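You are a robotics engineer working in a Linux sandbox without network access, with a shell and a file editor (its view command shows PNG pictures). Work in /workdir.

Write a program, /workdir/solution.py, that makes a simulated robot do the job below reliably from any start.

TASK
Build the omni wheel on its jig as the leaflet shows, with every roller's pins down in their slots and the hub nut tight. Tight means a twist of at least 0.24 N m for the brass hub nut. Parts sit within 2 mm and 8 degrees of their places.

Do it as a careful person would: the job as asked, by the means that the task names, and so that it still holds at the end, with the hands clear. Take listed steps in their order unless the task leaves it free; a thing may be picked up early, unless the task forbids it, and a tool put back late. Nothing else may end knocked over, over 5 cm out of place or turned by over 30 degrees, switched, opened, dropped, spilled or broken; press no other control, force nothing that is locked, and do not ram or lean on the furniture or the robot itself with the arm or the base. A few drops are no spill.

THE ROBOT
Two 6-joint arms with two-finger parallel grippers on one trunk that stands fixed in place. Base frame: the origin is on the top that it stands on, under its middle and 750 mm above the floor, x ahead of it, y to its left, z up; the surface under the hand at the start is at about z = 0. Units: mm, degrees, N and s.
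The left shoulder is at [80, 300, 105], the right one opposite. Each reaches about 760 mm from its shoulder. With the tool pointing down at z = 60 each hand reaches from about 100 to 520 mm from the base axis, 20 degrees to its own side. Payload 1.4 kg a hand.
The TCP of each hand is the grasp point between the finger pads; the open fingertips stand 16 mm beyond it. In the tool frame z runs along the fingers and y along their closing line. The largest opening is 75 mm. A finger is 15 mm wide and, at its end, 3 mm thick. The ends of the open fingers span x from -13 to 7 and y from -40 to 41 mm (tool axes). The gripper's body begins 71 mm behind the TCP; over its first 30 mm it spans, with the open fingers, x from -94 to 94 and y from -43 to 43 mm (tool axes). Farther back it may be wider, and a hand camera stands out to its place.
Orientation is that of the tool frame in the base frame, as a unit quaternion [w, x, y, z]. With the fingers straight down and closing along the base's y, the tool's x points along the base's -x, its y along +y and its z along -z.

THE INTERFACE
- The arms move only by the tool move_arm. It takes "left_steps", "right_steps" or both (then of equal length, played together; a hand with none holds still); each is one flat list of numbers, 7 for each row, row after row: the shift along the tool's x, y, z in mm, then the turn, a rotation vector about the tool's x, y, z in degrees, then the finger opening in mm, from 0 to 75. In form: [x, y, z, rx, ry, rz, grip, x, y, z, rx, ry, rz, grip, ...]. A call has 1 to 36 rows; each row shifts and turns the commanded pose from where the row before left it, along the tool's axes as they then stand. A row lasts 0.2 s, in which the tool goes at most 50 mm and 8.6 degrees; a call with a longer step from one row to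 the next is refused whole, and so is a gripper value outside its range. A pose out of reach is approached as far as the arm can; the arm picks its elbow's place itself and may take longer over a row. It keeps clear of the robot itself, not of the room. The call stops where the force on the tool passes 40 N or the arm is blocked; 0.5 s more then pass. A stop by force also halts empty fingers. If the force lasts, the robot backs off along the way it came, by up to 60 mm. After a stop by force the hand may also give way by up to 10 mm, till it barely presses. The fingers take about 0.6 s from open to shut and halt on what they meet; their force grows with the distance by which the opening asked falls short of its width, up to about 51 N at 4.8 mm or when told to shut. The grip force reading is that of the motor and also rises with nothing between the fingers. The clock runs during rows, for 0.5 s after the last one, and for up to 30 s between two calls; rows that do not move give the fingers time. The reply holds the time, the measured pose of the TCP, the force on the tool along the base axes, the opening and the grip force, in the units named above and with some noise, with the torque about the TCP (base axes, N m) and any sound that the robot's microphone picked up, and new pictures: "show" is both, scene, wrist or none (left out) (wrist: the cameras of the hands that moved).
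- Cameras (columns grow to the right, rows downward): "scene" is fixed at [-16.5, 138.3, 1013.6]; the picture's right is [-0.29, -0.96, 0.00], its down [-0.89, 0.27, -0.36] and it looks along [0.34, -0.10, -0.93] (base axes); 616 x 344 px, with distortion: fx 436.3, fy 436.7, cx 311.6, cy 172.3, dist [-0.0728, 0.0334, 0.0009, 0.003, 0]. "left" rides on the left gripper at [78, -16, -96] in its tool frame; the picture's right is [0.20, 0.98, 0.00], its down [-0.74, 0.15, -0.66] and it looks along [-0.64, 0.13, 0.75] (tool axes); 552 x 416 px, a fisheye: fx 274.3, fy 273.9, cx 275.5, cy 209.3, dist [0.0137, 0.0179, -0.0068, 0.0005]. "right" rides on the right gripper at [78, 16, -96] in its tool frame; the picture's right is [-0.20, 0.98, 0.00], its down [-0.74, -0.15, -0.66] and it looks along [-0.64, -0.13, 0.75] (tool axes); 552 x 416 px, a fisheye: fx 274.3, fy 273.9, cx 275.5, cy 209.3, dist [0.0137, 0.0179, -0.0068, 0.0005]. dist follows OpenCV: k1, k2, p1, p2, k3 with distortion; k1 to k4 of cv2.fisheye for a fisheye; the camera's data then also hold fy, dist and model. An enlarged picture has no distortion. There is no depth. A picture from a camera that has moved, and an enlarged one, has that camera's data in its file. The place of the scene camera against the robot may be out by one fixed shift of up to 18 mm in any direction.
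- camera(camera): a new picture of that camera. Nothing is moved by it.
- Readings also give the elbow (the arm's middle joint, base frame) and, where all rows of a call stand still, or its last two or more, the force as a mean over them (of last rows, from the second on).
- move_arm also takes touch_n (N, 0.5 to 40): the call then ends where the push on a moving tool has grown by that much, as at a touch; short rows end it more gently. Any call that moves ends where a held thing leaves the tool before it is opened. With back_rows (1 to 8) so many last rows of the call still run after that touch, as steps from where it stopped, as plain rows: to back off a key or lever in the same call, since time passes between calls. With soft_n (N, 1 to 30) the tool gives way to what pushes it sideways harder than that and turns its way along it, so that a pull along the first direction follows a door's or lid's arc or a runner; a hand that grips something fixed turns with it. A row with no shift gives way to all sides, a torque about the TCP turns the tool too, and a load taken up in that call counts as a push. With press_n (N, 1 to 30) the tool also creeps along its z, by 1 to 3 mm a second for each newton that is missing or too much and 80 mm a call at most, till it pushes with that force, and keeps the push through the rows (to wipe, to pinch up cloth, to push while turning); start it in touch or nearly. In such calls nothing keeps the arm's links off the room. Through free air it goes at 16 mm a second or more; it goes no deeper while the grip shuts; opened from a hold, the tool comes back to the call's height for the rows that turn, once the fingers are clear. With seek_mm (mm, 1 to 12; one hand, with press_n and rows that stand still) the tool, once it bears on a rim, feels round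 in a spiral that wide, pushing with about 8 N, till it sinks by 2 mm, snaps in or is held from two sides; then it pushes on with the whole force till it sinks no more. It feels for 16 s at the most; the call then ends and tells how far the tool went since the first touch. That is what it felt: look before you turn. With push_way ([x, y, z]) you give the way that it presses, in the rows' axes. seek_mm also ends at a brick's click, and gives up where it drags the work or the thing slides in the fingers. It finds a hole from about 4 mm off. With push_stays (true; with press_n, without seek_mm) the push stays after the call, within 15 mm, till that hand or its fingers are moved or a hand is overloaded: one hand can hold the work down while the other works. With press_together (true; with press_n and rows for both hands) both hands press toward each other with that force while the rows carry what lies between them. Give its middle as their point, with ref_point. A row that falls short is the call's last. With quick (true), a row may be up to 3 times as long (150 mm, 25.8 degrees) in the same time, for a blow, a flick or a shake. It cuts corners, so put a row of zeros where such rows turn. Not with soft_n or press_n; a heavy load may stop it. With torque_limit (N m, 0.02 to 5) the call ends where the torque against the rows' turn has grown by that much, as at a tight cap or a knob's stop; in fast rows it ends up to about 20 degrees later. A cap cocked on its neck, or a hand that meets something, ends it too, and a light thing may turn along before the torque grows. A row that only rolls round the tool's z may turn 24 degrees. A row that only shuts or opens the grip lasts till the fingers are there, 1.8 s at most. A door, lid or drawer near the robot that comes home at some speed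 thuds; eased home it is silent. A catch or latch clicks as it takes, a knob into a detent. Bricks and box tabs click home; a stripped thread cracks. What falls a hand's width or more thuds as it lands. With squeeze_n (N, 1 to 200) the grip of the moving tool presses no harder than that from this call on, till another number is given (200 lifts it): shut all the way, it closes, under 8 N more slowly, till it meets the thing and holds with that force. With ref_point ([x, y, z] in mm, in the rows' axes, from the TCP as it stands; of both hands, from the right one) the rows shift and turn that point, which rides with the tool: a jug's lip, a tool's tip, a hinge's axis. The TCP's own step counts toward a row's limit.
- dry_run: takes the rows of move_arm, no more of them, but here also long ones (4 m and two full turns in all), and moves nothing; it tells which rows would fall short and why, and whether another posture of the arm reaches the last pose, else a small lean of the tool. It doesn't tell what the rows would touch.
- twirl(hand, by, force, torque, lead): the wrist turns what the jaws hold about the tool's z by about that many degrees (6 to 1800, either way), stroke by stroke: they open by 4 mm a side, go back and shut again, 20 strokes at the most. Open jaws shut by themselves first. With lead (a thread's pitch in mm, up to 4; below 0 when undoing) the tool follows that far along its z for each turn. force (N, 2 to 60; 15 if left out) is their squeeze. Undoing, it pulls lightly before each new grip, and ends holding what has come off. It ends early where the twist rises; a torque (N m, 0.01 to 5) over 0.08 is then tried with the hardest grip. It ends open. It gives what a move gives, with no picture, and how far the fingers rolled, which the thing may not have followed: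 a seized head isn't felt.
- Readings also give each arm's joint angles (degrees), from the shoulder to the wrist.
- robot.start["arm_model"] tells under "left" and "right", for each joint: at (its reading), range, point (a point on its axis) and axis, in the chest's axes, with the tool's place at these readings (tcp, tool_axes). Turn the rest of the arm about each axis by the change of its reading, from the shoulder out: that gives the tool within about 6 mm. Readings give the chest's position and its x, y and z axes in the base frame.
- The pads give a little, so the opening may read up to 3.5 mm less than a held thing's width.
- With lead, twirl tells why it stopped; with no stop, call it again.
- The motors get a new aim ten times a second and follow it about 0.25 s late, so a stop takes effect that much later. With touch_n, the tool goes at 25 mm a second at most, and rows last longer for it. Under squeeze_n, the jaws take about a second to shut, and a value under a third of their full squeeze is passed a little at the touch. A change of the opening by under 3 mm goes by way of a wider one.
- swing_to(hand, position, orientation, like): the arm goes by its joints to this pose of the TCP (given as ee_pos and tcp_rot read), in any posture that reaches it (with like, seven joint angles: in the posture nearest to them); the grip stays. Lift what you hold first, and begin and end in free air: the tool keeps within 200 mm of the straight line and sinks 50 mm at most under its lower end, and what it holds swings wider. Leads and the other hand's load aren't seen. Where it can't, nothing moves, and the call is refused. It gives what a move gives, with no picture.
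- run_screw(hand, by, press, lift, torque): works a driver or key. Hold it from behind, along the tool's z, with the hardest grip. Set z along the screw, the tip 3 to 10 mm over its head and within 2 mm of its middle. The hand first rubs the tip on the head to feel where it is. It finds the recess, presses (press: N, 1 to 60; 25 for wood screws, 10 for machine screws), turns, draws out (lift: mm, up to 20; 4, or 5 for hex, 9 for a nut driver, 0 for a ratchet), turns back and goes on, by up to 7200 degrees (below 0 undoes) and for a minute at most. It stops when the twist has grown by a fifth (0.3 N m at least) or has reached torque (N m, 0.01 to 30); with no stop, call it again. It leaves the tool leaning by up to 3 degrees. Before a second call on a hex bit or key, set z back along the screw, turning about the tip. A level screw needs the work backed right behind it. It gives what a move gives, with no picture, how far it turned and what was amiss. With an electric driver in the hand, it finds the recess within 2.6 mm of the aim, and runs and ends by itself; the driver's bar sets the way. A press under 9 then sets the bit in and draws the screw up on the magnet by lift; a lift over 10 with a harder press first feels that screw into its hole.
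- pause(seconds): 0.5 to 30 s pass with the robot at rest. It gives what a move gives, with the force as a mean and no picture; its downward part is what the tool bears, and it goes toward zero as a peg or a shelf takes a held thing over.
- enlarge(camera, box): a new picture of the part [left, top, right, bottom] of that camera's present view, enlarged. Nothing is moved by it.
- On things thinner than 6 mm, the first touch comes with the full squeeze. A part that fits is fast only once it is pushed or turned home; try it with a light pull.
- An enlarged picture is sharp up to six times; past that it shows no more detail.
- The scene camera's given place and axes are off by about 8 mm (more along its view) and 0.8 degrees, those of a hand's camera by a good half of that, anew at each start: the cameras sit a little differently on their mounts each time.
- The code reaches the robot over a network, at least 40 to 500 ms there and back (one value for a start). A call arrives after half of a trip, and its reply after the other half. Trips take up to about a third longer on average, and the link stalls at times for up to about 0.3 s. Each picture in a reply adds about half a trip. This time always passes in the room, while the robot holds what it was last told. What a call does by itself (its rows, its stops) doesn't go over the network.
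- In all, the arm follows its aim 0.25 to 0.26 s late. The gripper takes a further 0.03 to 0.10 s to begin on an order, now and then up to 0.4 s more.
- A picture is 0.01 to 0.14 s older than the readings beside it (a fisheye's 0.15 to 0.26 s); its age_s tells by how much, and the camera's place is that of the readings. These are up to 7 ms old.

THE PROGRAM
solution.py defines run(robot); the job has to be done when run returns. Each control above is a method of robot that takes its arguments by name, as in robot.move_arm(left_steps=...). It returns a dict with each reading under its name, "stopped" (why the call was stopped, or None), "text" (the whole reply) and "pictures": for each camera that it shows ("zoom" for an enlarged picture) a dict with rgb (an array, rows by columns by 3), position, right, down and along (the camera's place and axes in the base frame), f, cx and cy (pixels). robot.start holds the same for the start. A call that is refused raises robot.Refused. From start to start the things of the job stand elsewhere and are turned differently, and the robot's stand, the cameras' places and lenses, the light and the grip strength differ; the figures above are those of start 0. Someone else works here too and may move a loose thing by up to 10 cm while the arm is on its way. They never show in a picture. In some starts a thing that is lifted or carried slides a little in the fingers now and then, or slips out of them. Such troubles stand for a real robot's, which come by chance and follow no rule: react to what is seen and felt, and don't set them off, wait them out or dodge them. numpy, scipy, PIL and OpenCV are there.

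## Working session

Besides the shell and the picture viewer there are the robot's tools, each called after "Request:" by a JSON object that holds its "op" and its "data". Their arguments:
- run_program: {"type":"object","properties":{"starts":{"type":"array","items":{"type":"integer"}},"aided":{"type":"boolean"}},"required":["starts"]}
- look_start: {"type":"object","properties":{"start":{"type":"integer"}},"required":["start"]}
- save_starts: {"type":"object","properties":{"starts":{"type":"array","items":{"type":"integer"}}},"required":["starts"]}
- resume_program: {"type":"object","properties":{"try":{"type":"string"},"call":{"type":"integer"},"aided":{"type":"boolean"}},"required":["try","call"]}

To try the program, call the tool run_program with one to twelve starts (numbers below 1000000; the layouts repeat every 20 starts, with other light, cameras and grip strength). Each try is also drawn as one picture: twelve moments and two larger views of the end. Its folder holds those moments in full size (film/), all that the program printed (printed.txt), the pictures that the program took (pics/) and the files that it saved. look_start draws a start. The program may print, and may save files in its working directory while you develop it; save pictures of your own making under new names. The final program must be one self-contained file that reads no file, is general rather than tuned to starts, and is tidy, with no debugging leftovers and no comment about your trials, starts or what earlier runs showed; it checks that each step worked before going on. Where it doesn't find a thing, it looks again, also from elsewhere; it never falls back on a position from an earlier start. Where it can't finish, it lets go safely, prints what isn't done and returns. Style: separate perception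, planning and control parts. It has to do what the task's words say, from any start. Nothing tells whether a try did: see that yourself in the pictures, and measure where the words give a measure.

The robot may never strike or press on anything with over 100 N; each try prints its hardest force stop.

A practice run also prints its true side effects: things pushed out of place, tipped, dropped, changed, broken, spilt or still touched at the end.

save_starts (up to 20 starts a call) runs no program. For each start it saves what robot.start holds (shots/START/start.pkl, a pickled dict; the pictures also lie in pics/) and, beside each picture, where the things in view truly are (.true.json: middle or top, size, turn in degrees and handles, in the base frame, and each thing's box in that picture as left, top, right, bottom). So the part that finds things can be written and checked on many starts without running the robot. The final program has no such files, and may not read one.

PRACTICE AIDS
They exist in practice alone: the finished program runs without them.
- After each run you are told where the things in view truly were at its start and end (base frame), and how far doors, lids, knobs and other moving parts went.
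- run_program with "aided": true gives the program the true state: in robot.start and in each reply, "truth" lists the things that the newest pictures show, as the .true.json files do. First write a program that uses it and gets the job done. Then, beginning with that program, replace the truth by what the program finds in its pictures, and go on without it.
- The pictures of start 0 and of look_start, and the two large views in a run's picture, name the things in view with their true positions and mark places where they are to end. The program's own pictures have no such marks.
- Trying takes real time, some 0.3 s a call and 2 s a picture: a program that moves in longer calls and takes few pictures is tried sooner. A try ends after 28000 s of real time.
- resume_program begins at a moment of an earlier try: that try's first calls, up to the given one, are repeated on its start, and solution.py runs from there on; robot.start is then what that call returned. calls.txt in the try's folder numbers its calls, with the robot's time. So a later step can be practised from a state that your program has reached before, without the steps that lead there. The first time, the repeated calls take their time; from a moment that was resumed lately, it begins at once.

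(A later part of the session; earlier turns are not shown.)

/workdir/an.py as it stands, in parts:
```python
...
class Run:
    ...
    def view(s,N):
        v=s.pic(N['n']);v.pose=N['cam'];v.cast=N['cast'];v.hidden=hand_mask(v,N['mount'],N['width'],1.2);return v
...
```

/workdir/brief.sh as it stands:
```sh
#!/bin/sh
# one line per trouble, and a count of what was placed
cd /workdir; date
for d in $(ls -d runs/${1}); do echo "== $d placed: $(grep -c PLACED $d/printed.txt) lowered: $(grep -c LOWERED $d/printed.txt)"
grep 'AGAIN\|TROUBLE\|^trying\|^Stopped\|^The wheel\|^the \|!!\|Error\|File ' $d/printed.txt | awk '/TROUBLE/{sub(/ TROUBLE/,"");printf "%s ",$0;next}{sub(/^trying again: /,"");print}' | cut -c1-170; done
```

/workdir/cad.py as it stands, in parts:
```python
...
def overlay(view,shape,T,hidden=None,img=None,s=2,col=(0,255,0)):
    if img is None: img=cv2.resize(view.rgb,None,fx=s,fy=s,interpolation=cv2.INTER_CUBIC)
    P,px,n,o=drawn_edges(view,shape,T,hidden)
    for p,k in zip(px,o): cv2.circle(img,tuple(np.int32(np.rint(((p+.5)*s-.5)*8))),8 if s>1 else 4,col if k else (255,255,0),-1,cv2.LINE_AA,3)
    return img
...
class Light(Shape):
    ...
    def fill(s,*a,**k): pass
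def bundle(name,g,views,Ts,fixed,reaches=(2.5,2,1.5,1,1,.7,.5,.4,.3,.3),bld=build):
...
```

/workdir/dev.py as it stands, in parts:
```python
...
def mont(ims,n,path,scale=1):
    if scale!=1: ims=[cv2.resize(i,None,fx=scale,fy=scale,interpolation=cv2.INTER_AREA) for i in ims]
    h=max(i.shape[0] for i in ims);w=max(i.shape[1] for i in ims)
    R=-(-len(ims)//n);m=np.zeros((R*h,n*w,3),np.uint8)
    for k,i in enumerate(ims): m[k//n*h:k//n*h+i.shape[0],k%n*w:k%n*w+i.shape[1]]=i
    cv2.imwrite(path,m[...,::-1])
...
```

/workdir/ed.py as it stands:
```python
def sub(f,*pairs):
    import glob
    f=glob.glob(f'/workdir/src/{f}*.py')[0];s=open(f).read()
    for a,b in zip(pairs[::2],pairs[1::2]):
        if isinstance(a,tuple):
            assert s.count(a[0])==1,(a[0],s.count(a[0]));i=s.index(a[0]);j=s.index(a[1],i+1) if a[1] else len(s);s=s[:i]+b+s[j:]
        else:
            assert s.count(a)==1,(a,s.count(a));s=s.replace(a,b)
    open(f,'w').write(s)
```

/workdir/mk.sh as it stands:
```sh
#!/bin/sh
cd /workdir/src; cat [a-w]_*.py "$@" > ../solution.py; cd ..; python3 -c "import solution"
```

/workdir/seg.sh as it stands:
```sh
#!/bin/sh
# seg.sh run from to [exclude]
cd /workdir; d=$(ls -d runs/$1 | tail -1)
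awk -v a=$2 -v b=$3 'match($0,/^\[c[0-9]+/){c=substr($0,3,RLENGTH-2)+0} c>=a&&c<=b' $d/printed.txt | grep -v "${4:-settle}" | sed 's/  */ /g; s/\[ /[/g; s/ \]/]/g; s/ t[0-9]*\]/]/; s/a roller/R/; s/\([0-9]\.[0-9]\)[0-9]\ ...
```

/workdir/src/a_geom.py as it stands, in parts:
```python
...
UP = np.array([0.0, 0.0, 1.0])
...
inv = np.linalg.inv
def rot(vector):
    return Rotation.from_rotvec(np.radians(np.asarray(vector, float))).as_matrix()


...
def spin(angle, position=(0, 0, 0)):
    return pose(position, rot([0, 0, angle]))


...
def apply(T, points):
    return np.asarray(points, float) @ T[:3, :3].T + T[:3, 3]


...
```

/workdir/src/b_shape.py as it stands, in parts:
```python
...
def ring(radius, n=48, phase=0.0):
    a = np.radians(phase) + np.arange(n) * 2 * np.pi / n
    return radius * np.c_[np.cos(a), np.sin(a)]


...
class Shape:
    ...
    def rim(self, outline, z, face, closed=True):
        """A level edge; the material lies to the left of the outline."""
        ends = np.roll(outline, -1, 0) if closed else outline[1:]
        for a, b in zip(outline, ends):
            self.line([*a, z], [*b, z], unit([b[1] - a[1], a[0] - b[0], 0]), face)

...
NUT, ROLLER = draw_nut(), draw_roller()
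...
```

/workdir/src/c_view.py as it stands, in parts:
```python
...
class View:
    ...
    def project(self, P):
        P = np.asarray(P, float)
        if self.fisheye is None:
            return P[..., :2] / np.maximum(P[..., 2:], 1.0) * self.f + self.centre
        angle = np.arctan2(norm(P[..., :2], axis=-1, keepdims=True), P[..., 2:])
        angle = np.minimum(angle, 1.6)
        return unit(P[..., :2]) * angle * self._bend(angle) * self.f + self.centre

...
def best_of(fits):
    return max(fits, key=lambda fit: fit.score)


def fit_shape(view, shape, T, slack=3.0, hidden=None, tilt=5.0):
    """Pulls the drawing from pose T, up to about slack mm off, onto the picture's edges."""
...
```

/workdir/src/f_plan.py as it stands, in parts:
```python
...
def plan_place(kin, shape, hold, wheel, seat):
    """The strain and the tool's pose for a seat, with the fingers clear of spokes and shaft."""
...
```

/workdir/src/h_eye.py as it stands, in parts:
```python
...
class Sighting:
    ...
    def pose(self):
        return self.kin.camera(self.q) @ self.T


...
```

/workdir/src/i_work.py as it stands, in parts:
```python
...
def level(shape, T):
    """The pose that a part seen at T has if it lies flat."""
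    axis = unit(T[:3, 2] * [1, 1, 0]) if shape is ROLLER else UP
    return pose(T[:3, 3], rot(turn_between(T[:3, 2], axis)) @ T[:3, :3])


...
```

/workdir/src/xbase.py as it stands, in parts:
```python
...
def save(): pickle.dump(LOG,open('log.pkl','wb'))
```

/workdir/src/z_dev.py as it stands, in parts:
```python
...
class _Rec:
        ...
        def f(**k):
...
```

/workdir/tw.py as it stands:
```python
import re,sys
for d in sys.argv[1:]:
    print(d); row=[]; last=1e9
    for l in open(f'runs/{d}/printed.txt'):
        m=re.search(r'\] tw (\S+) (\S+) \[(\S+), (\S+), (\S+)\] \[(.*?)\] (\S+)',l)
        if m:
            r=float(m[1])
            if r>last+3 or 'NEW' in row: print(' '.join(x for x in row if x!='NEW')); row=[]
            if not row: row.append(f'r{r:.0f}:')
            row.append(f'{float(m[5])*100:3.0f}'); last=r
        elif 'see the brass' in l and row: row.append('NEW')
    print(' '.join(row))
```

```bash
cd /workdir && cat > e1.py <<'EOF'
from ed import sub
sub('f_', '''            cost += abs(slant) + min(plan_place(kin, shape, hold, wheel, seat)[0], 80)
''', '''            later = plan_place(kin, shape, hold, wheel, seat)[0]
            cost += abs(slant) + (min(later, 80) if shape is NUT else later)
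''', "A hold that doesn't suit the seat costs setting the part down and taking it anew.", "The nut may be held so that it has to be set down nearer and taken anew.")
EOF
python3 e1.py; ./mk.sh z_dev.py
```

```text
(no output)
```

Request:
{"op": "run_program", "data": {"starts": [14,12,3,10,7,9,1,2], "aided": true}}

```text
start 14: the program ran to its end; ended at 1742 s after 873 calls; force stops 0; side effects: none; picture: runs/028_start14/film.png
truly, at the start (base frame, mm): steel wheel jig middle [424.0, 46.0, 13.0], turned -97.0 degrees; grey hub plate middle [283.0, 261.0, 34.0], turned -90.0 degrees; blue middle plate middle [335.0, 393.0, 15.0], turned -76.0 degrees; white cover plate middle [425.0, 265.0, 11.0], turned -100.0 degrees; red roller middle [252.0, -134.0, 14.0], turned -177.0 degrees; red roller middle [257.0, -215.0, 14.0], turned -177.0 degrees; red roller middle [261.0, -297.0, 14.0], turned -177.0 degrees; red roller middle [314.0, -130.0, 14.0], turned -177.0 degrees; red roller middle [318.0, -212.0, 14.0], turned -177.0 degrees; red roller middle [323.0, -294.0, 14.0], turned -177.0 degrees; red roller middle [376.0, -127.0, 14.0], turned -177.0 degrees; red roller middle [380.0, -209.0, 14.0], turned -177.0 degrees; red roller middle [385.0, -291.0, 14.0], turned -177.0 degrees; red roller middle [438.0, -123.0, 14.0], turned -177.0 degrees; red roller middle [442.0, -205.0, 14.0], turned -177.0 degrees; red roller middle [447.0, -287.0, 14.0], turned -177.0 degrees
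truly, at the end (base frame, mm): steel wheel jig middle [424.0, 46.0, 13.0], turned -97.0 degrees; grey hub plate middle [424.0, 46.0, 46.0], turned 140.0 degrees; blue middle plate middle [424.0, 46.0, 43.0], turned -161.0 degrees; white cover plate middle [424.0, 46.0, 60.0], turned -101.0 degrees; red roller middle [456.0, 84.0, 29.0], turned 125.0 degrees; red roller middle [434.0, 95.0, 50.0], turned -101.0 degrees; red roller middle [414.0, -3.0, 50.0], turned -141.0 degrees; red roller middle [461.0, 13.0, 50.0], turned -141.0 degrees; red roller middle [392.0, 7.0, 29.0], turned 126.0 degrees; red roller middle [471.0, 62.0, 50.0], turned -143.0 degrees; red roller middle [441.0, -1.0, 29.0], turned 128.0 degrees; red roller middle [375.0, 55.0, 29.0], turned 127.0 degrees; red roller middle [387.0, 79.0, 50.0], turned -141.0 degrees; red roller middle [377.0, 30.0, 50.0], turned -140.0 degrees; red roller middle [407.0, 93.0, 29.0], turned 125.0 degrees; brass hub nut middle [424.0, 46.0, 74.0], turned -58.0 degrees

start 12: the program ran to its end; ended at 1598 s after 728 calls; force stops 0; side effects: none; picture: runs/028_start12/film.png
truly, at the start (base frame, mm): steel wheel jig middle [335.0, 58.0, 13.0], turned 76.0 degrees; grey hub plate middle [229.0, 324.0, 34.0], turned -107.0 degrees; blue middle plate middle [317.0, 435.0, 15.0], turned -93.0 degrees; white cover plate middle [365.0, 286.0, 11.0], turned -117.0 degrees; red roller middle [264.0, -104.0, 14.0], turned 178.0 degrees; red roller middle [261.0, -186.0, 14.0], turned 178.0 degrees; red roller middle [258.0, -268.0, 14.0], turned 178.0 degrees; red roller middle [326.0, -106.0, 14.0], turned 178.0 degrees; red roller middle [323.0, -188.0, 14.0], turned 178.0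 degrees; red roller middle [320.0, -270.0, 14.0], turned 178.0 degrees; red roller middle [388.0, -108.0, 14.0], turned 178.0 degrees; red roller middle [385.0, -190.0, 14.0], turned 178.0 degrees; red roller middle [382.0, -272.0, 14.0], turned 178.0 degrees; red roller middle [450.0, -110.0, 14.0], turned 178.0 degrees; red roller middle [447.0, -192.0, 14.0], turned 178.0 degrees; red roller middle [444.0, -274.0, 14.0], turned 178.0 degrees
truly, at the end (base frame, mm): steel wheel jig middle [335.0, 58.0, 13.0], turned 75.0 degrees; grey hub plate middle [335.0, 58.0, 46.0], turned -45.0 degrees; blue middle plate middle [335.0, 58.0, 43.0], turned -165.0 degrees; white cover plate middle [335.0, 58.0, 60.0], turned -106.0 degrees; red roller middle [370.0, 22.0, 50.0], turned -51.0 degrees; red roller middle [300.0, 93.0, 50.0], turned -51.0 degrees; red roller middle [287.0, 45.0, 50.0], turned -51.0 degrees; red roller middle [321.0, 9.0, 50.0], turned -52.0 degrees; red roller middle [348.0, 106.0, 50.0], turned -52.0 degrees; red roller middle [300.0, 22.0, 29.0], turned -65.0 degrees; red roller middle [383.0, 70.0, 50.0], turned -51.0 degrees; red roller middle [348.0, 9.0, 29.0], turned -58.0 degrees; red roller middle [322.0, 106.0, 29.0], turned -75.0 degrees; red roller middle [383.0, 44.0, 29.0], turned -60.0 degrees; red roller middle [287.0, 70.0, 29.0], turned -60.0 degrees; red roller middle [370.0, 93.0, 29.0], turned -135.0 degrees

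start 3: the program ran to its end; ended at 1747 s after 761 calls; force stops 0; side effects: none; picture: runs/028_start3/film.png
truly, at the start (base frame, mm): steel wheel jig middle [215.0, 152.0, 13.0], turned 174.0 degrees; grey hub plate middle [288.0, 309.0, 34.0], turned -90.0 degrees; blue middle plate middle [340.0, 441.0, 15.0], turned -76.0 degrees; white cover plate middle [430.0, 313.0, 11.0], turned -100.0 degrees; red roller middle [261.0, -81.0, 14.0], turned 179.0 degrees; red roller middle [259.0, -163.0, 14.0], turned 179.0 degrees; red roller middle [258.0, -245.0, 14.0], turned 179.0 degrees; red roller middle [323.0, -82.0, 14.0], turned 179.0 degrees; red roller middle [321.0, -164.0, 14.0], turned 179.0 degrees; red roller middle [320.0, -246.0, 14.0], turned 179.0 degrees; red roller middle [385.0, -84.0, 14.0], turned 179.0 degrees; red roller middle [383.0, -166.0, 14.0], turned 179.0 degrees; red roller middle [382.0, -248.0, 14.0], turned 179.0 degrees; red roller middle [447.0, -85.0, 14.0], turned 179.0 degrees; red roller middle [445.0, -167.0, 14.0], turned 179.0 degrees; red roller middle [444.0, -249.0, 14.0], turned 179.0 degrees
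truly, at the end (base frame, mm): steel wheel jig middle [215.0, 152.0, 13.0], turned 174.0 degrees; grey hub plate middle [215.0, 152.0, 46.0], turned -128.0 degrees; blue middle plate middle [215.0, 152.0, 43.0], turned -127.0 degrees; white cover plate middle [215.0, 152.0, 60.0], turned -68.0 degrees; red roller middle [261.0, 171.0, 29.0], turned 31.0 degrees; red roller middle [185.0, 112.0, 50.0], turned 53.0 degrees; red roller middle [234.0, 106.0, 50.0], turned 49.0 degrees; red roller middle [196.0, 198.0, 50.0], turned 112.0 degrees; red roller middle [166.0, 158.0, 50.0], turned 53.0 degrees; red roller middle [168.0, 133.0, 29.0], turned 41.0 degrees; red roller middle [264.0, 146.0, 50.0], turned 48.0 degrees; red roller middle [208.0, 102.0, 29.0], turned 33.0 degrees; red roller middle [175.0, 182.0, 29.0], turned 39.0 degrees; red roller middle [245.0, 192.0, 50.0], turned 46.0 degrees; red roller middle [254.0, 122.0, 29.0], turned 37.0 degrees; red roller middle [221.0, 202.0, 29.0], turned 35.0 degrees

start 10: the program ran to its end; ended at 1725 s after 825 calls; force stops 0; side effects: none; picture: runs/028_start10/film.png
truly, at the start (base frame, mm): steel wheel jig middle [421.0, 56.0, 13.0], turned 102.0 degrees; grey hub plate middle [262.0, 306.0, 34.0], turned -91.0 degrees; blue middle plate middle [316.0, 437.0, 15.0], turned -77.0 degrees; white cover plate middle [404.0, 308.0, 11.0], turned -101.0 degrees; red roller middle [267.0, -93.0, 14.0], turned -180.0 degrees; red roller middle [267.0, -175.0, 14.0], turned -180.0 degrees; red roller middle [267.0, -257.0, 14.0], turned 180.0 degrees; red roller middle [329.0, -93.0, 14.0], turned -180.0 degrees; red roller middle [329.0, -175.0, 14.0], turned -180.0 degrees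; red roller middle [329.0, -257.0, 14.0], turned -180.0 degrees; red roller middle [391.0, -93.0, 14.0], turned -180.0 degrees; red roller middle [391.0, -175.0, 14.0], turned -180.0 degrees; red roller middle [391.0, -257.0, 14.0], turned -180.0 degrees; red roller middle [453.0, -93.0, 14.0], turned -180.0 degrees; red roller middle [453.0, -175.0, 14.0], turned -180.0 degrees; red roller middle [453.0, -257.0, 14.0], turned -180.0 degrees
truly, at the end (base frame, mm): steel wheel jig middle [422.0, 57.0, 13.0], turned 100.0 degrees; grey hub plate middle [422.0, 57.0, 46.0], turned 155.0 degrees; blue middle plate middle [422.0, 56.0, 43.0], turned -25.0 degrees; white cover plate middle [422.0, 56.0, 60.0], turned 35.0 degrees; red roller middle [443.0, 102.0, 29.0], turned 148.0 degrees; red roller middle [462.0, 85.0, 50.0], turned -78.0 degrees; red roller middle [425.0, 7.0, 50.0], turned -76.0 degrees; red roller middle [393.0, 97.0, 29.0], turned 138.0 degrees; red roller middle [417.0, 106.0, 50.0], turned -76.0 degrees; red roller middle [450.0, 15.0, 29.0], turned 142.0 degrees; red roller middle [472.0, 61.0, 29.0], turned 142.0 degrees; red roller middle [380.0, 28.0, 50.0], turned -78.0 degrees; red roller middle [400.0, 12.0, 29.0], turned 148.0 degrees; red roller middle [467.0, 36.0, 50.0], turned -78.0 degrees; red roller middle [376.0, 77.0, 50.0], turned -77.0 degrees; red roller middle [372.0, 52.0, 29.0], turned 140.0 degrees

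start 7: the program ran to its end; ended at 1657 s after 737 calls; force stops 0; side effects: none; picture: runs/028_start7/film.png
truly, at the start (base frame, mm): steel wheel jig middle [377.0, 87.0, 13.0], turned 7.0 degrees; grey hub plate middle [288.0, 309.0, 34.0], turned -90.0 degrees; blue middle plate middle [340.0, 441.0, 15.0], turned -76.0 degrees; white cover plate middle [430.0, 313.0, 11.0], turned -100.0 degrees; red roller middle [250.0, -183.0, 14.0], turned -177.0 degrees; red roller middle [255.0, -265.0, 14.0], turned -177.0 degrees; red roller middle [307.0, -98.0, 14.0], turned -177.0 degrees; red roller middle [312.0, -179.0, 14.0], turned -177.0 degrees; red roller middle [317.0, -261.0, 14.0], turned -177.0 degrees; red roller middle [369.0, -94.0, 14.0], turned -177.0 degrees; red roller middle [374.0, -176.0, 14.0], turned -177.0 degrees; red roller middle [379.0, -257.0, 14.0], turned -177.0 degrees; red roller middle [431.0, -90.0, 14.0], turned -177.0 degrees; red roller middle [436.0, -172.0, 14.0], turned -177.0 degrees; red roller middle [441.0, -254.0, 14.0], turned -177.0 degrees; brass hub nut middle [184.0, 193.0, 7.0], turned -36.0 degrees
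truly, at the end (base frame, mm): steel wheel jig middle [377.0, 87.0, 13.0], turned 7.0 degrees; grey hub plate middle [377.0, 87.0, 46.0], turned -115.0 degrees; blue middle plate middle [377.0, 87.0, 43.0], turned -115.0 degrees; white cover plate middle [377.0, 87.0, 60.0], turned 125.0 degrees; red roller middle [372.0, 136.0, 29.0], turned -132.0 degrees; red roller middle [349.0, 128.0, 50.0], turned -26.0 degrees; red roller middle [405.0, 46.0, 50.0], turned -23.0 degrees; red roller middle [422.0, 66.0, 29.0], turned -137.0 degrees; red roller middle [355.0, 42.0, 50.0], turned -25.0 degrees; red roller middle [382.0, 37.0, 29.0], turned -142.0 degrees; red roller middle [398.0, 132.0, 50.0], turned -25.0 degrees; red roller middle [418.0, 116.0, 29.0], turned -144.0 degrees; red roller middle [337.0, 58.0, 29.0], turned -146.0 degrees; red roller middle [427.0, 92.0, 50.0], turned -175.0 degrees; red roller middle [328.0, 83.0, 50.0], turned -23.0 degrees; red roller middle [332.0, 108.0, 29.0], turned -142.0 degrees

start 9: the program ran to its end; ended at 1554 s after 712 calls; force stops 0; side effects: none; picture: runs/028_start9/film.png
truly, at the start (base frame, mm): steel wheel jig middle [271.0, 62.0, 13.0], turned 165.0 degrees; grey hub plate middle [222.0, 312.0, 34.0], turned -94.0 degrees; blue middle plate middle [284.0, 439.0, 15.0], turned -80.0 degrees; white cover plate middle [364.0, 305.0, 11.0], turned -104.0 degrees; red roller middle [217.0, -257.0, 14.0], turned 180.0 degrees; red roller middle [279.0, -93.0, 14.0], turned -180.0 degrees; red roller middle [279.0, -175.0, 14.0], turned -180.0 degrees; red roller middle [279.0, -257.0, 14.0], turned -180.0 degrees; red roller middle [341.0, -93.0, 14.0], turned -180.0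 degrees; red roller middle [341.0, -175.0, 14.0], turned -180.0 degrees; red roller middle [341.0, -257.0, 14.0], turned -180.0 degrees; red roller middle [403.0, -93.0, 14.0], turned -180.0 degrees; red roller middle [403.0, -175.0, 14.0], turned -180.0 degrees; red roller middle [403.0, -257.0, 14.0], turned -180.0 degrees; wheel plates tray middle [299.0, 372.0, 21.0], turned -94.0 degrees; rollers tray middle [310.0, -175.0, 21.0], turned -90.0 degrees
truly, at the end (base frame, mm): steel wheel jig middle [271.0, 62.0, 13.0], turned 165.0 degrees; grey hub plate middle [271.0, 62.0, 46.0], turned 164.0 degrees; blue middle plate middle [271.0, 62.0, 43.0], turned -137.0 degrees; white cover plate middle [271.0, 62.0, 61.0], turned -137.0 degrees; red roller middle [282.0, 13.0, 50.0], turned 23.0 degrees; red roller middle [234.0, 28.0, 50.0], turned -16.0 degrees; red roller middle [223.0, 77.0, 50.0], turned -61.0 degrees; red roller middle [257.0, 14.0, 29.0], turned 2.0 degrees; red roller middle [223.0, 50.0, 29.0], turned -33.0 degrees; brass hub nut middle [358.0, 259.0, 11.0], turned 111.0 degrees; green plug middle [282.0, -447.0, 11.0], turned 180.0 degrees; red plug middle [244.0, -448.0, 10.0], turned 180.0 degrees; green plug middle [326.0, -447.0, 11.0], turned -180.0 degrees; red plug middle [200.0, -448.0, 10.0], turned -180.0 degrees; wheel plates tray middle [299.0, 360.0, 21.0], turned -96.0 degrees; blue plug middle [162.0, -449.0, 9.0], turned -180.0 degrees

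start 1: the program ran to its end; ended at 1760 s after 834 calls; force stops 0; side effects: none; picture: runs/028_start1/film.png
truly, at the start (base frame, mm): steel wheel jig middle [372.0, 83.0, 13.0], turned 132.0 degrees; grey hub plate middle [230.0, 356.0, 34.0], turned -107.0 degrees; blue middle plate middle [317.0, 467.0, 15.0], turned -93.0 degrees; white cover plate middle [367.0, 319.0, 11.0], turned -117.0 degrees; red roller middle [263.0, -87.0, 14.0], turned -179.0 degrees; red roller middle [264.0, -169.0, 14.0], turned -179.0 degrees; red roller middle [265.0, -251.0, 14.0], turned -179.0 degrees; red roller middle [325.0, -86.0, 14.0], turned -179.0 degrees; red roller middle [326.0, -168.0, 14.0], turned -179.0 degrees; red roller middle [327.0, -250.0, 14.0], turned -179.0 degrees; red roller middle [387.0, -86.0, 14.0], turned -179.0 degrees; red roller middle [388.0, -168.0, 14.0], turned -179.0 degrees; red roller middle [389.0, -250.0, 14.0], turned -179.0 degrees; red roller middle [449.0, -85.0, 14.0], turned -179.0 degrees; red roller middle [450.0, -167.0, 14.0], turned -179.0 degrees; red roller middle [451.0, -249.0, 14.0], turned -179.0 degrees
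truly, at the end (base frame, mm): steel wheel jig middle [372.0, 83.0, 13.0], turned 132.0 degrees; grey hub plate middle [372.0, 83.0, 46.0], turned 129.0 degrees; blue middle plate middle [372.0, 83.0, 43.0], turned 129.0 degrees; white cover plate middle [372.0, 83.0, 60.0], turned -111.0 degrees; red roller middle [411.0, 114.0, 29.0], turned 95.0 degrees; red roller middle [421.0, 90.0, 50.0], turned 54.0 degrees; red roller middle [403.0, 43.0, 50.0], turned 54.0 degrees; red roller middle [365.0, 132.0, 29.0], turned 100.0 degrees; red roller middle [390.0, 129.0, 50.0], turned 53.0 degrees; red roller middle [379.0, 33.0, 29.0], turned 99.0 degrees; red roller middle [418.0, 65.0, 29.0], turned 103.0 degrees; red roller middle [354.0, 37.0, 50.0], turned 54.0 degrees; red roller middle [333.0, 51.0, 29.0], turned 102.0 degrees; red roller middle [341.0, 122.0, 50.0], turned 129.0 degrees; red roller middle [323.0, 75.0, 50.0], turned 55.0 degrees; red roller middle [325.0, 101.0, 29.0], turned 97.0 degrees

start 2: the program ran to its end; ended at 1627 s after 730 calls; force stops 0; side effects: none; picture: runs/028_start2/film.png
truly, at the start (base frame, mm): steel wheel jig middle [171.0, 116.0, 13.0], turned 84.0 degrees; grey hub plate middle [276.0, 360.0, 34.0], turned -90.0 degrees; blue middle plate middle [271.0, 503.0, 15.0], turned -87.0 degrees; white cover plate middle [340.0, 128.0, 7.0], turned -13.0 degrees; red roller middle [267.0, -43.0, 14.0], turned -180.0 degrees; red roller middle [267.0, -125.0, 14.0], turned 180.0 degrees; red roller middle [267.0, -207.0, 14.0], turned -180.0 degrees; red roller middle [329.0, -43.0, 14.0], turned -180.0 degrees; red roller middle [329.0, -125.0, 14.0], turned -180.0 degrees; red roller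 middle [329.0, -207.0, 14.0], turned -180.0 degrees; red roller middle [391.0, -43.0, 14.0], turned -180.0 degrees; red roller middle [391.0, -125.0, 14.0], turned -180.0 degrees; red roller middle [391.0, -207.0, 14.0], turned -180.0 degrees; red roller middle [453.0, -43.0, 14.0], turned -180.0 degrees; red roller middle [453.0, -125.0, 14.0], turned -180.0 degrees; red roller middle [453.0, -207.0, 14.0], turned -180.0 degrees
truly, at the end (base frame, mm): steel wheel jig middle [171.0, 116.0, 13.0], turned 84.0 degrees; grey hub plate middle [171.0, 116.0, 46.0], turned -159.0 degrees; blue middle plate middle [171.0, 116.0, 43.0], turned -158.0 degrees; white cover plate middle [171.0, 116.0, 60.0], turned -38.0 degrees; red roller middle [210.0, 85.0, 50.0], turned 116.0 degrees; red roller middle [163.0, 67.0, 50.0], turned 114.0 degrees; red roller middle [125.0, 98.0, 50.0], turned 115.0 degrees; red roller middle [132.0, 146.0, 50.0], turned 114.0 degrees; red roller middle [179.0, 165.0, 50.0], turned 115.0 degrees; red roller middle [122.0, 123.0, 29.0], turned 180.0 degrees; red roller middle [217.0, 134.0, 50.0], turned 115.0 degrees; red roller middle [190.0, 70.0, 29.0], turned -178.0 degrees; red roller middle [202.0, 155.0, 29.0], turned -179.0 degrees; red roller middle [220.0, 109.0, 29.0], turned -174.0 degrees; red roller middle [140.0, 77.0, 29.0], turned 180.0 degrees; red roller middle [153.0, 162.0, 29.0], turned -180.0 degrees
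```

```bash
cd /workdir && ./brief.sh '028*'
```

```text
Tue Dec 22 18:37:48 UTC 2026
== runs/028_start1 placed: 17 lowered: 18
[c685 p169 t1350] AGAIN the brass hub nut can't be fitted as it is held
[c685 p169 t1350] the brass hub nut can't be fitted as it is held
The wheel is built and its nut is tight.
== runs/028_start10 placed: 16 lowered: 16
The wheel is built and its nut is tight.
== runs/028_start12 placed: 17 lowered: 16
[c102 p35 t228] a roller isn't where it was
The wheel is built and its nut is tight.
== runs/028_start14 placed: 16 lowered: 16
The wheel is built and its nut is tight.
== runs/028_start2 placed: 17 lowered: 23
[c310 p93 t649] the blue middle plate isn't where it was
[c622 p192 t1294] AGAIN the brass hub nut doesn't go in
The wheel is built and its nut is tight.
== runs/028_start3 placed: 17 lowered: 16
The wheel is built and its nut is tight.
== runs/028_start7 placed: 16 lowered: 16
The wheel is built and its nut is tight.
== runs/028_start9 placed: 15 lowered: 15
[c593 p178 t1260] AGAIN the brass hub nut can't be fitted as it is held
[c593 p178 t1260] the brass hub nut can't be fitted as it is held
   !! 619 move_arm ['stopped in row 10 (left hand): the held thing left the tool; the commanded pose is now the measured one']
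[c621 p184 t1328] the left arm stopped: stopped in row 10 (left hand): the held thing left the tool; the commanded pose is now the measured one
[c646 p196 t1383] the brass hub nut isn't where it was
[c659 p204 t1415] the brass hub nut isn't where it was
[c672 p212 t1448] the brass hub nut isn't where it was
[c685 p220 t1482] the brass hub nut isn't where it was
[c698 p228 t1515] the brass hub nut isn't where it was
[c711 p236 t1548] the brass hub nut isn't where it was
Stopped: gave up on the brass hub nut. Not done: the brass hub nut.
```

```bash
cd /workdir && ./seg.sh '028*t9' 585 660 ; echo; ./seg.sh '028*t2' 594 634 "settle\|see wheel\|held"; for s in 1 10 12 14 2 3 7; do python3 tw.py 028_start$s | sed 's/  */ /g' | tr '\n' '|'; echo; done
```

```text
[c586 p178] see the brass hub nut 0.7 194.1 [612.8 438.1 1.0] d [-0.9 -0.1 -0.3] tilt 0.1 yaw -2.34
[c591 p178] gripped 34.8 23.2 [4.6 0. 18.6]
[c593 p178] AGAIN the brass hub nut can't be fitted as it is held
[c593 p178] TROUBLE
trying again: the brass hub nut can't be fitted as it is held
[c605 p179] see the brass hub nut 0.2 53.6 [272.5 47.5 48.3] d [-1.1 -8.9 -18.1] tilt 0.0 yaw 31.81
[c605 p179] see the brass hub nut 0.3 65.7 [264.3 62.2 92.1] d [-9.2 5.8 16.6] tilt 0.1 yaw 58.15
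[c607 p180] see wheel 0.7 1298.2 [272.8 55.5 -0.3] d [-0.7 -0.6 0.0] tilt 0.5 yaw 42.2
[c610 p182] see the brass hub nut 0.8 311.7 [370.3 297.8 4.2] d [-1.8 -0.6 2.2] tilt 0.3 yaw 5.32
[c612 p183] see the brass hub nut 0.8 316.8 [370.1 297.4 3.8] d [-0.1 -0.3 -0.3] tilt 0.4 yaw 5.28
[c614 p184] see the brass hub nut 0.8 272.8 [370.3 297.6 4.1] d [0.2 0.1 0.3] tilt 0.3 yaw 5.24
[c617 p184] gripped 34.9 23.4 [-0.9 0. 17.9]
 !! 619 move_arm ['stopped in row 10 (left hand): the held thing left the tool; the commanded pose is now the measured one']
[c621 p184] TROUBLE
trying again: the left arm stopped: stopped in row 10 (left hand): the held thing left the tool; the commanded pose is now the measured one
[c630 p185] see the brass hub nut 0.2 60.7 [272.7 47.2 47.9] d [-0.6 -8.8 -18.5] tilt 0.0 yaw 34.28
[c630 p185] see the brass hub nut 0.4 110.6 [261.5 63.2 97.5] d [-11.8 7.1 22.0] tilt 0.1 yaw 61.9
[c632 p186] see wheel 0.7 1299.2 [273.1 55.6 -0.2] d [0.2 0.1 0.0] tilt 0.5 yaw 42.18
[c635 p188] see the brass hub nut 0.6 170.2 [367.2 249.7 -10.5] d [2.2 -2.3 -12.5] tilt 0.0 yaw -7.96
[c636 p189] see the brass hub nut 0.4 110.7 [565. 19.1 1.3] d [-7.8 -2.9 -0.6] tilt 0.0 yaw -1.1
[c639 p191] see the brass hub nut 0.5 224.4 [364.2 251.7 0.1] d [-0.9 0.3 -1.8] tilt 0.2 yaw 0.22
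[c640 p192] see the brass hub nut 0.4 121.2 [541.1 198.2 -5.3] d [-2.1 -2.9 -7.3] tilt 0.1 yaw -6.5
[c641 p193] see the brass hub nut 0.3 98.6 [607.8 98.6 -0.9] d [2.1 3.2 -2.9] tilt 0.0 yaw -0.29
[c644 p195] see the brass hub nut 0.6 179.0 [364.2 251.1 2.0] d [-1.2 -0.0 0.0] tilt 0.1 yaw -0.12
[c646 p196] see the brass hub nut 0.6 230.0 [364.2 251.5 0.2] d [0.0 0.3 -1.8] tilt 0.0 yaw -9.84
[c646 p196] TROUBLE
trying again: the brass hub nut isn't where it was
[c648 p197] see the brass hub nut 0.2 60.4 [272.8 47.3 47.7] d [-0.6 -8.7 -18.7] tilt 0.0 yaw 31.16
[c648 p197] see the brass hub nut 0.5 111.6 [261.6 63.6 97.4] d [-11.8 7.5 21.9] tilt 0.0 yaw 51.43
[c650 p198] see wheel 0.7 1305.6 [272.8 55.7 -0.4] d [-0.2 0.0 -0.1] tilt 0.5 yaw 42.14
[c653 p200] see the brass hub nut 0.4 148.5 [365.5 251.5 -2.4] d [0.4 -0.7 -4.4] tilt 0.2 yaw 0.27
[c654 p201] see the brass hub nut 0.7 181.3 [565.5 218.1 -25.1] d [20.3 -0.8 -27.1] tilt 0.3 yaw 5.06
[c657 p203] see the brass hub nut 0.6 175.0 [365.3 249.8 -4.0] d [0.5 -1.7 -6.0] tilt 0.2 yaw 0.26
[c659 p204] see the brass hub nut 0.5 157.9 [366.7 251.5 -5.6] d [1.4 1.6 -1.6] tilt 0.1 yaw 0.24
[c659 p204] TROUBLE
trying again: the brass hub nut isn't where it was

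[c595 p184] line up [1.7 0.0 0.] 12.2 elbow 114.2
[c598 p185] line up [-0.4 1.1 0.] 13.9 elbow 113.87
[c600 p186] line up [0.1 0.6 -0.] 14.5 elbow 113.98
[c602 p187] LOWERED the brass hub nut 8.6 [0.2 0.5 0. -0.2 0.1 8.6] [-0.7, 2.8, 7.6]
[c606 p188] LOWERED the brass hub nut 8.9 [0.3 0.1 0. -0.3 0.4 8.9] [0.0, 2.8, 8.0]
[c610 p189] LOWERED the brass hub nut 9.0 [0.5 0.2 0. -0.3 0.4 9.0] [-0.7, 1.3, 7.1]
[c614 p190] LOWERED the brass hub nut 9.4 [-1.1 0.1 0. 0.1 0.6 9.4] [-0.3, 0.2, 8.6]
[c618 p191] LOWERED the brass hub nut 9.4 [-1.1 0.0 0. 0.1 0.7 9.4] [-0.5, 1.4, 8.7]
[c622 p192] LOWERED the brass hub nut 8.7 [0.5 0.2 0. -0.2 0.2 8.7] [-1.4, 0.3, 9.6]
[c622 p192] AGAIN the brass hub nut doesn't go in
[c627 p194] line up [-0.2 0.8 0.] 14.1 elbow 113.66
[c629 p195] line up [-0.0 -0.1 -0.] 15.1 elbow 113.12
[c631 p196] LOWERED the brass hub nut 8.1 [0.0 -0.3 0. -0.4 0.1 8.1] [0.2, 3.7, 8.9]
[c632 p196] tw -66.2 -0.0 [-0.04, -0.11, 0.0] [1.8, -2.9, 2.0] -0.0 [0.4 2.1 93.6]
[c633 p196] tw -108.6 0.0 [0.02, -0.07, 0.1] [-0.5, -3.5, 1.2] 0.2 [2.6 2.3 93.3]
028_start1|r-106: 7|r31: 9 8 6|r31: 9 7 5|r31: 11 10 7|r30: 11 8 8|r30: 9 10 7|r30: 10 9 9|r30: 8 9 8|r30: 12 8 6|r30: 10 8 7|r31: 20|r96: 23 27 29 30 36 38 38 40 45 44 49 NEW|
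028_start10|r-107: 8|r30: 10 11 12|r30: 10 8 8|r30: 10 10 11|r30: 6 11 8|r30: 12 13 8|r30: 11 12 10|r30: 6 11 6|r30: 15 7 8|r30: 13 9 8|r31: 10 14 25|r100: 27 39 53 56 67 68 NEW|
028_start12|r-75: 13 12|r28: 9 14 9|r28: 9 12 8|r28: 8 11 6|r28: 12 10 4|r28: 8 13 10|r28: 10 11 11|r28: 14 11 13|r28: 14 14 10|r28: 8 8 8|r29: 23|r95: 23 36 34 35 48 53 57 59 NEW|
028_start14|r-65: 11|r7: 9 11|r7: 13 7 9|r7: 8 10 10|r7: 9 8 6|r7: 16|r76: 8 13 7 6 9 12 11 10 8 8 9 8 10 7 11 5 6|r7: 10 9 8|r7: 8 10 12|r7: 9 7 10|r7: 13 8 9|r7: 6 7 11|r7: 10 14 8|r7: 10 23|r76: 21 21 28 31 36 43 41 47 55 NEW|
028_start2|r-66: 9 12|r25: 15 9 12|r24: 14 11 9|r24: 12 14 10|r24: 13 12 14|r24: 10 8 12|r23: 11 11 6|r23: 12 13 8|r23: 12 10 9|r23: 10 7 27|r87: 31 29 25 36 48 48 52 57 NEW|
028_start3|r-63: 11 15|r26: 8 11 6|r27: 11 10 10|r26: 11 9 10|r27: 9 8 10|r26: 15 10 8|r27: 8 8 11|r27: 7 11 10|r26: 15 11 8|r27: 8 10 8|r27: 22|r90: 17 31 34 36 43 46 51 53 NEW|
028_start7|r-65: 12 11|r25: 12 7 11|r25: 11 4 14|r25: 10 12 9|r25: 8 7 8|r25: 10 7 9|r25: 11 10 10|r25: 9 8 9|r25: 11 14 10|r25: 9 9 14|r26: 23|r92: 26 29 35 36 45 49 50 60 NEW|
```

```bash
cd /workdir && python3 an.py '028*t9' r187 188 196; python3 -c "
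from PIL import Image
im=Image.open('v/a.png');im.resize((im.width*3//4,im.height*3//4)).save('v/a.png')"; ./seg.sh '028*t9' 612 621 zzz; python3 - <<'EOF'
from an import *
r=Run('028*t9');last=None
for i,(n,a,c) in enumerate(r.log):
    for t in (c.get('truth') or []) if isinstance(c,dict) and c['pictures'] else []:
        if 'plates tray' in t['name'] and t.get('middle')!=last: last=t.get('middle');print(i+1,{k:v for k,v in t.items() if k!='box'})
EOF
```

```text
[c612 p183] see the brass hub nut 0.8 316.8 [370.1 297.4 3.8] d [-0.1 -0.3 -0.3] tilt 0.4 yaw 5.28
[c613 p183] settle left 5 [-0.1 0.4 -0.4 0.1 0.0 -0.1] [0.4 0.9 0.6 -0.7 0.6 0.8] [1.2 0.7 -0.6]
[c614 p184] see the brass hub nut 0.8 272.8 [370.3 297.6 4.1] d [0.2 0.1 0.3] tilt 0.3 yaw 5.24
[c615 p184] settle left 0 [-0.1 0.0 -0.0 -0.1 -0.0 -0.1] [0.4 1.2 0.4 -0.5 0.6 0.8] [0.5 0.5 -0.0]
[c617 p184] gripped 34.9 23.4 [-0.9 0. 17.9]
 !! 619 move_arm ['stopped in row 10 (left hand): the held thing left the tool; the commanded pose is now the measured one']
[c621 p184] TROUBLE
trying again: the left arm stopped: stopped in row 10 (left hand): the held thing left the tool; the commanded pose is now the measured one
```

View /workdir/v/a.png

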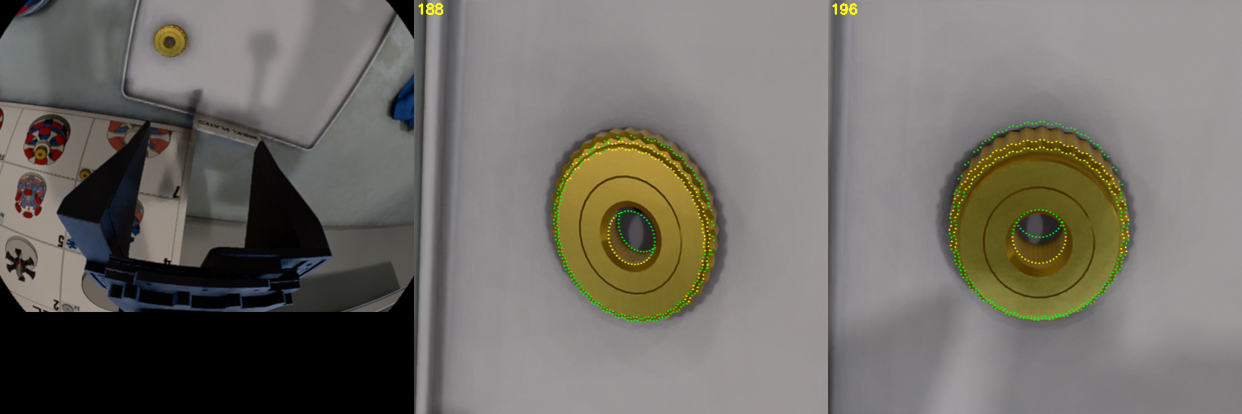

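```bash
cd /workdir && cat > t.py <<'EOF'
from an import *
r=Run('028*t9');ims=[]
for n in (184,196,191):
    N=[N for N in r.notes if N['n']==n][0];v=r.view(N);T=N['T'];c=np.int32(v.project(apply(T,[0,0,7])));h=int(23*v.f[0]/T[2,3])
    ims.append(cv2.resize(cv2.copyMakeBorder(v.rgb,h,h,h,h,0)[c[1]:c[1]+2*h,c[0]:c[0]+2*h],(440,440),interpolation=cv2.INTER_CUBIC))
mont(ims,3,'v/a.png',1)
EOF
python3 t.py; sed -n 46,75p cad.py
```

```text
def bundle(name,g,views,Ts,fixed,reaches=(2.5,2,1.5,1,1,.7,.5,.4,.3,.3),bld=build):
    keys=[k for k in g if k not in fixed];g={k:v+(0 if k in fixed else .0013) for k,v in g.items()}
    for rmm in reaches:
        S=bld(name,g);tree=cKDTree(S.edges[:,:3])
        dP=np.array([(bld(name,dict(g,**{k:g[k]+1e-6}),Light).edges[:,:3]-S.edges[:,:3])*1e6 for k in keys])
        n=len(keys)+6*len(views);H=np.eye(n)*.05;b=np.zeros(n)
        for i,(v,T) in enumerate(zip(views,Ts)):
            P,px,nr,o=drawn_edges(v,S,T);d,ix=tree.query(P);m=d<1e-9;P,px,nr,ix=P[m],px[m],nr[m],ix[m]
            reach=max(2,rmm*v.f[0]/T[2,3]);off,cl=edges_across(v,px,nr,np.ceil(reach))
            sc=cl*np.exp(-.5*(off/(reach/2))**2);be=sc.argmax(1);r=np.arange(len(P));gap=off[r,be];w=sc[r,be]
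            X=apply(T,P);pull=np.stack([((v.project(X+.01*a)-px)*nr).sum(1)*100 for a in T[:3,:3].T],1)
            J=np.zeros((len(P),n));J[:,:len(keys)]=(dP[:,ix]*pull).sum(2).T;J[:,len(keys)+6*i:len(keys)+6*i+6]=np.c_[pull,np.radians(np.cross(P,pull))]
            H+=(J.T*w)@J;b+=(J.T*w)@gap
        s=np.linalg.solve(H,b)
        for k,x in zip(keys,s): g[k]+=x
        Ts=[T@pose(x[:3],rot(x[3:])) for T,x in zip(Ts,s[len(keys):].reshape(-1,6))]
    sd=np.sqrt(np.diag(inv(H)))*.4
    print(name,{k:(round(float(g[k]),2),round(float(e),2)) for k,e in zip(keys,sd)})
    return g,Ts
G0=dict(R=58.8,Rb=23.9,w=3.93,gap=17.83,Rr=50,sw=2.3,sd=23.25)
GS=dict(hub=dict(G0,h=15.5,hb=15.7,af=20,z1=47.4,z2=50,af2=17,rs=4,z3=60),middle=dict(G0,t=4,z0=8.3,h=21.3,hb=21.5,af=20.45,R2=58.8,gap2=17.83,w2=3.93),
  cover=dict(R=58.8,Rb=23.9,w=3.93,gap=17.83,t=4,hb=13.6,af=20.45),wheel=dict(R=61.5,h=16,af=12,z1=23.7,z2=25.8,af2=9.2))
import importlib.util
sp=importlib.util.spec_from_file_location('xb','src/xbase.py');xb=importlib.util.module_from_spec(sp);sp.loader.exec_module(xb)
```

View /workdir/v/a.png

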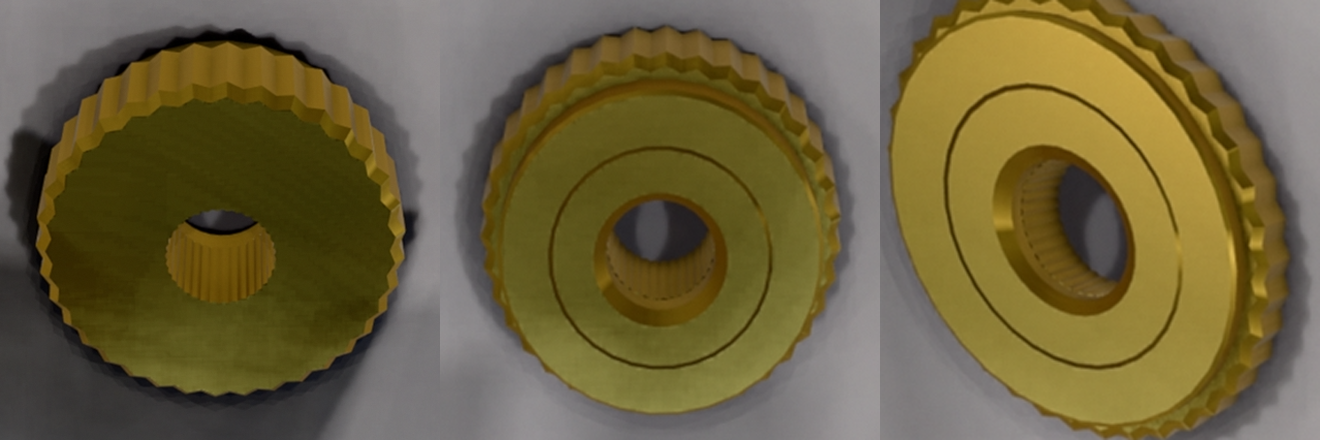

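```bash
cd /workdir && sed -i 's/edges_across(v,px/edges_across(v.tone,px/' cad.py && cat > t.py <<'EOF'
from an import *
def bld(name,g,cls=Shape):
    s=cls(0,14,18,period=10.0,spacing=0.7)
    knurl=ring(1,72)*np.tile([1,0.966],36)[:,None]
    s.fill(18*knurl,g['k0'],12.8);s.fill(17*knurl,g['k0']-1.2,14);s.fill(ring(g['Rc']),0,3)
    s.rim(18*knurl,g['k0'],-UP);s.rim(18*knurl,g['k1'],UP);s.rim(g['R1']*knurl,14,UP)
    s.rim(ring(g['Rc'],140),g['z0'],-UP);s.rim(ring(g['Rg'],100),g['z0'],-UP);s.rim(ring(g['Rs'],60)[::-1],g['z0'],-UP)
    s.fill(ring(g['Rb']),-1,15,hole=True);s.rim(ring(g['Rb'],44)[::-1],14,UP)
    return s
g=dict(k0=3.7,k1=12.8,R1=17,Rc=15.6,z0=0,Rg=11,Rs=6.6,Rb=5.3)
r=Run('028*t9');vs=[];Ts=[];S=bld(0,g);F=pose([0,0,14],rot([180,0,0]))
for n in (182,183,184,188,191,195,196,200,203,204):
    N=[N for N in r.notes if N['n']==n][0];v=r.view(N);near=level(NUT,N['cam']@N['T'])
    c=v.pose[:3,3];near[:3,3]=c+(near[:3,3]-c)*(c[2]-4)/(c[2]-near[2,3])
    fs=[best_of(fit_shape(v,S,inv(v.pose)@near@spin(a)@G,2.,None,.3) for a in (-3.3,0,3.3)) for G in (np.eye(4),F)]
    print(n,[(round(f.support,2),round(f.score),round((v.pose@f.T@G)[2,3],1)) for f,G in zip(fs,(np.eye(4),F))]);vs.append(v);Ts.append(fs[n>185].T)
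g,Ts=bundle('nut',g,vs,Ts,[],(1,.7,.5,.4,.3,.3),bld)
S=bld(0,g);ims=[]
for v,T in list(zip(vs,Ts))[2:7:2]:
    im=overlay(v,S,T,s=3);c=np.int32(v.project(apply(T,[0,0,7]))*3);h=int(23*v.f[0]/T[2,3]*3)
    ims.append(cv2.resize(cv2.copyMakeBorder(im,h,h,h,h,0)[c[1]:c[1]+2*h,c[0]:c[0]+2*h],(440,440),interpolation=cv2.INTER_AREA))
mont(ims,3,'v/a.png',1)
EOF
python3 t.py | sed 's/np.float64//g'
```

```text
182 [((0.97), 318, (4.3)), ((0.5), 190, (6.5))]
183 [((0.94), 314, (4.0)), ((0.58), 197, (6.1))]
184 [((0.81), 264, (4.3)), ((0.5), 164, (6.9))]
188 [((0.64), 158, (-6.5)), ((0.79), 357, (4.1))]
191 [((0.7), 230, (0.1)), ((0.81), 369, (3.7))]
195 [((0.69), 174, (6.2)), ((0.92), 370, (4.6))]
196 [((0.75), 247, (0.2)), ((0.84), 379, (3.7))]
200 [((0.82), 253, (0.1)), ((0.76), 354, (4.0))]
203 [((0.71), 237, (0.5)), ((0.85), 379, (4.1))]
204 [((0.73), 240, (0.3)), ((0.75), 355, (3.9))]
nut {'k0': (4.68, 0.02), 'k1': (12.94, 0.01), 'R1': (17.04, 0.0), 'Rc': (15.62, 0.0), 'z0': (-0.48, 0.02), 'Rg': (11.01, 0.0), 'Rs': (6.57, 0.0), 'Rb': (5.33, 0.0)}
```

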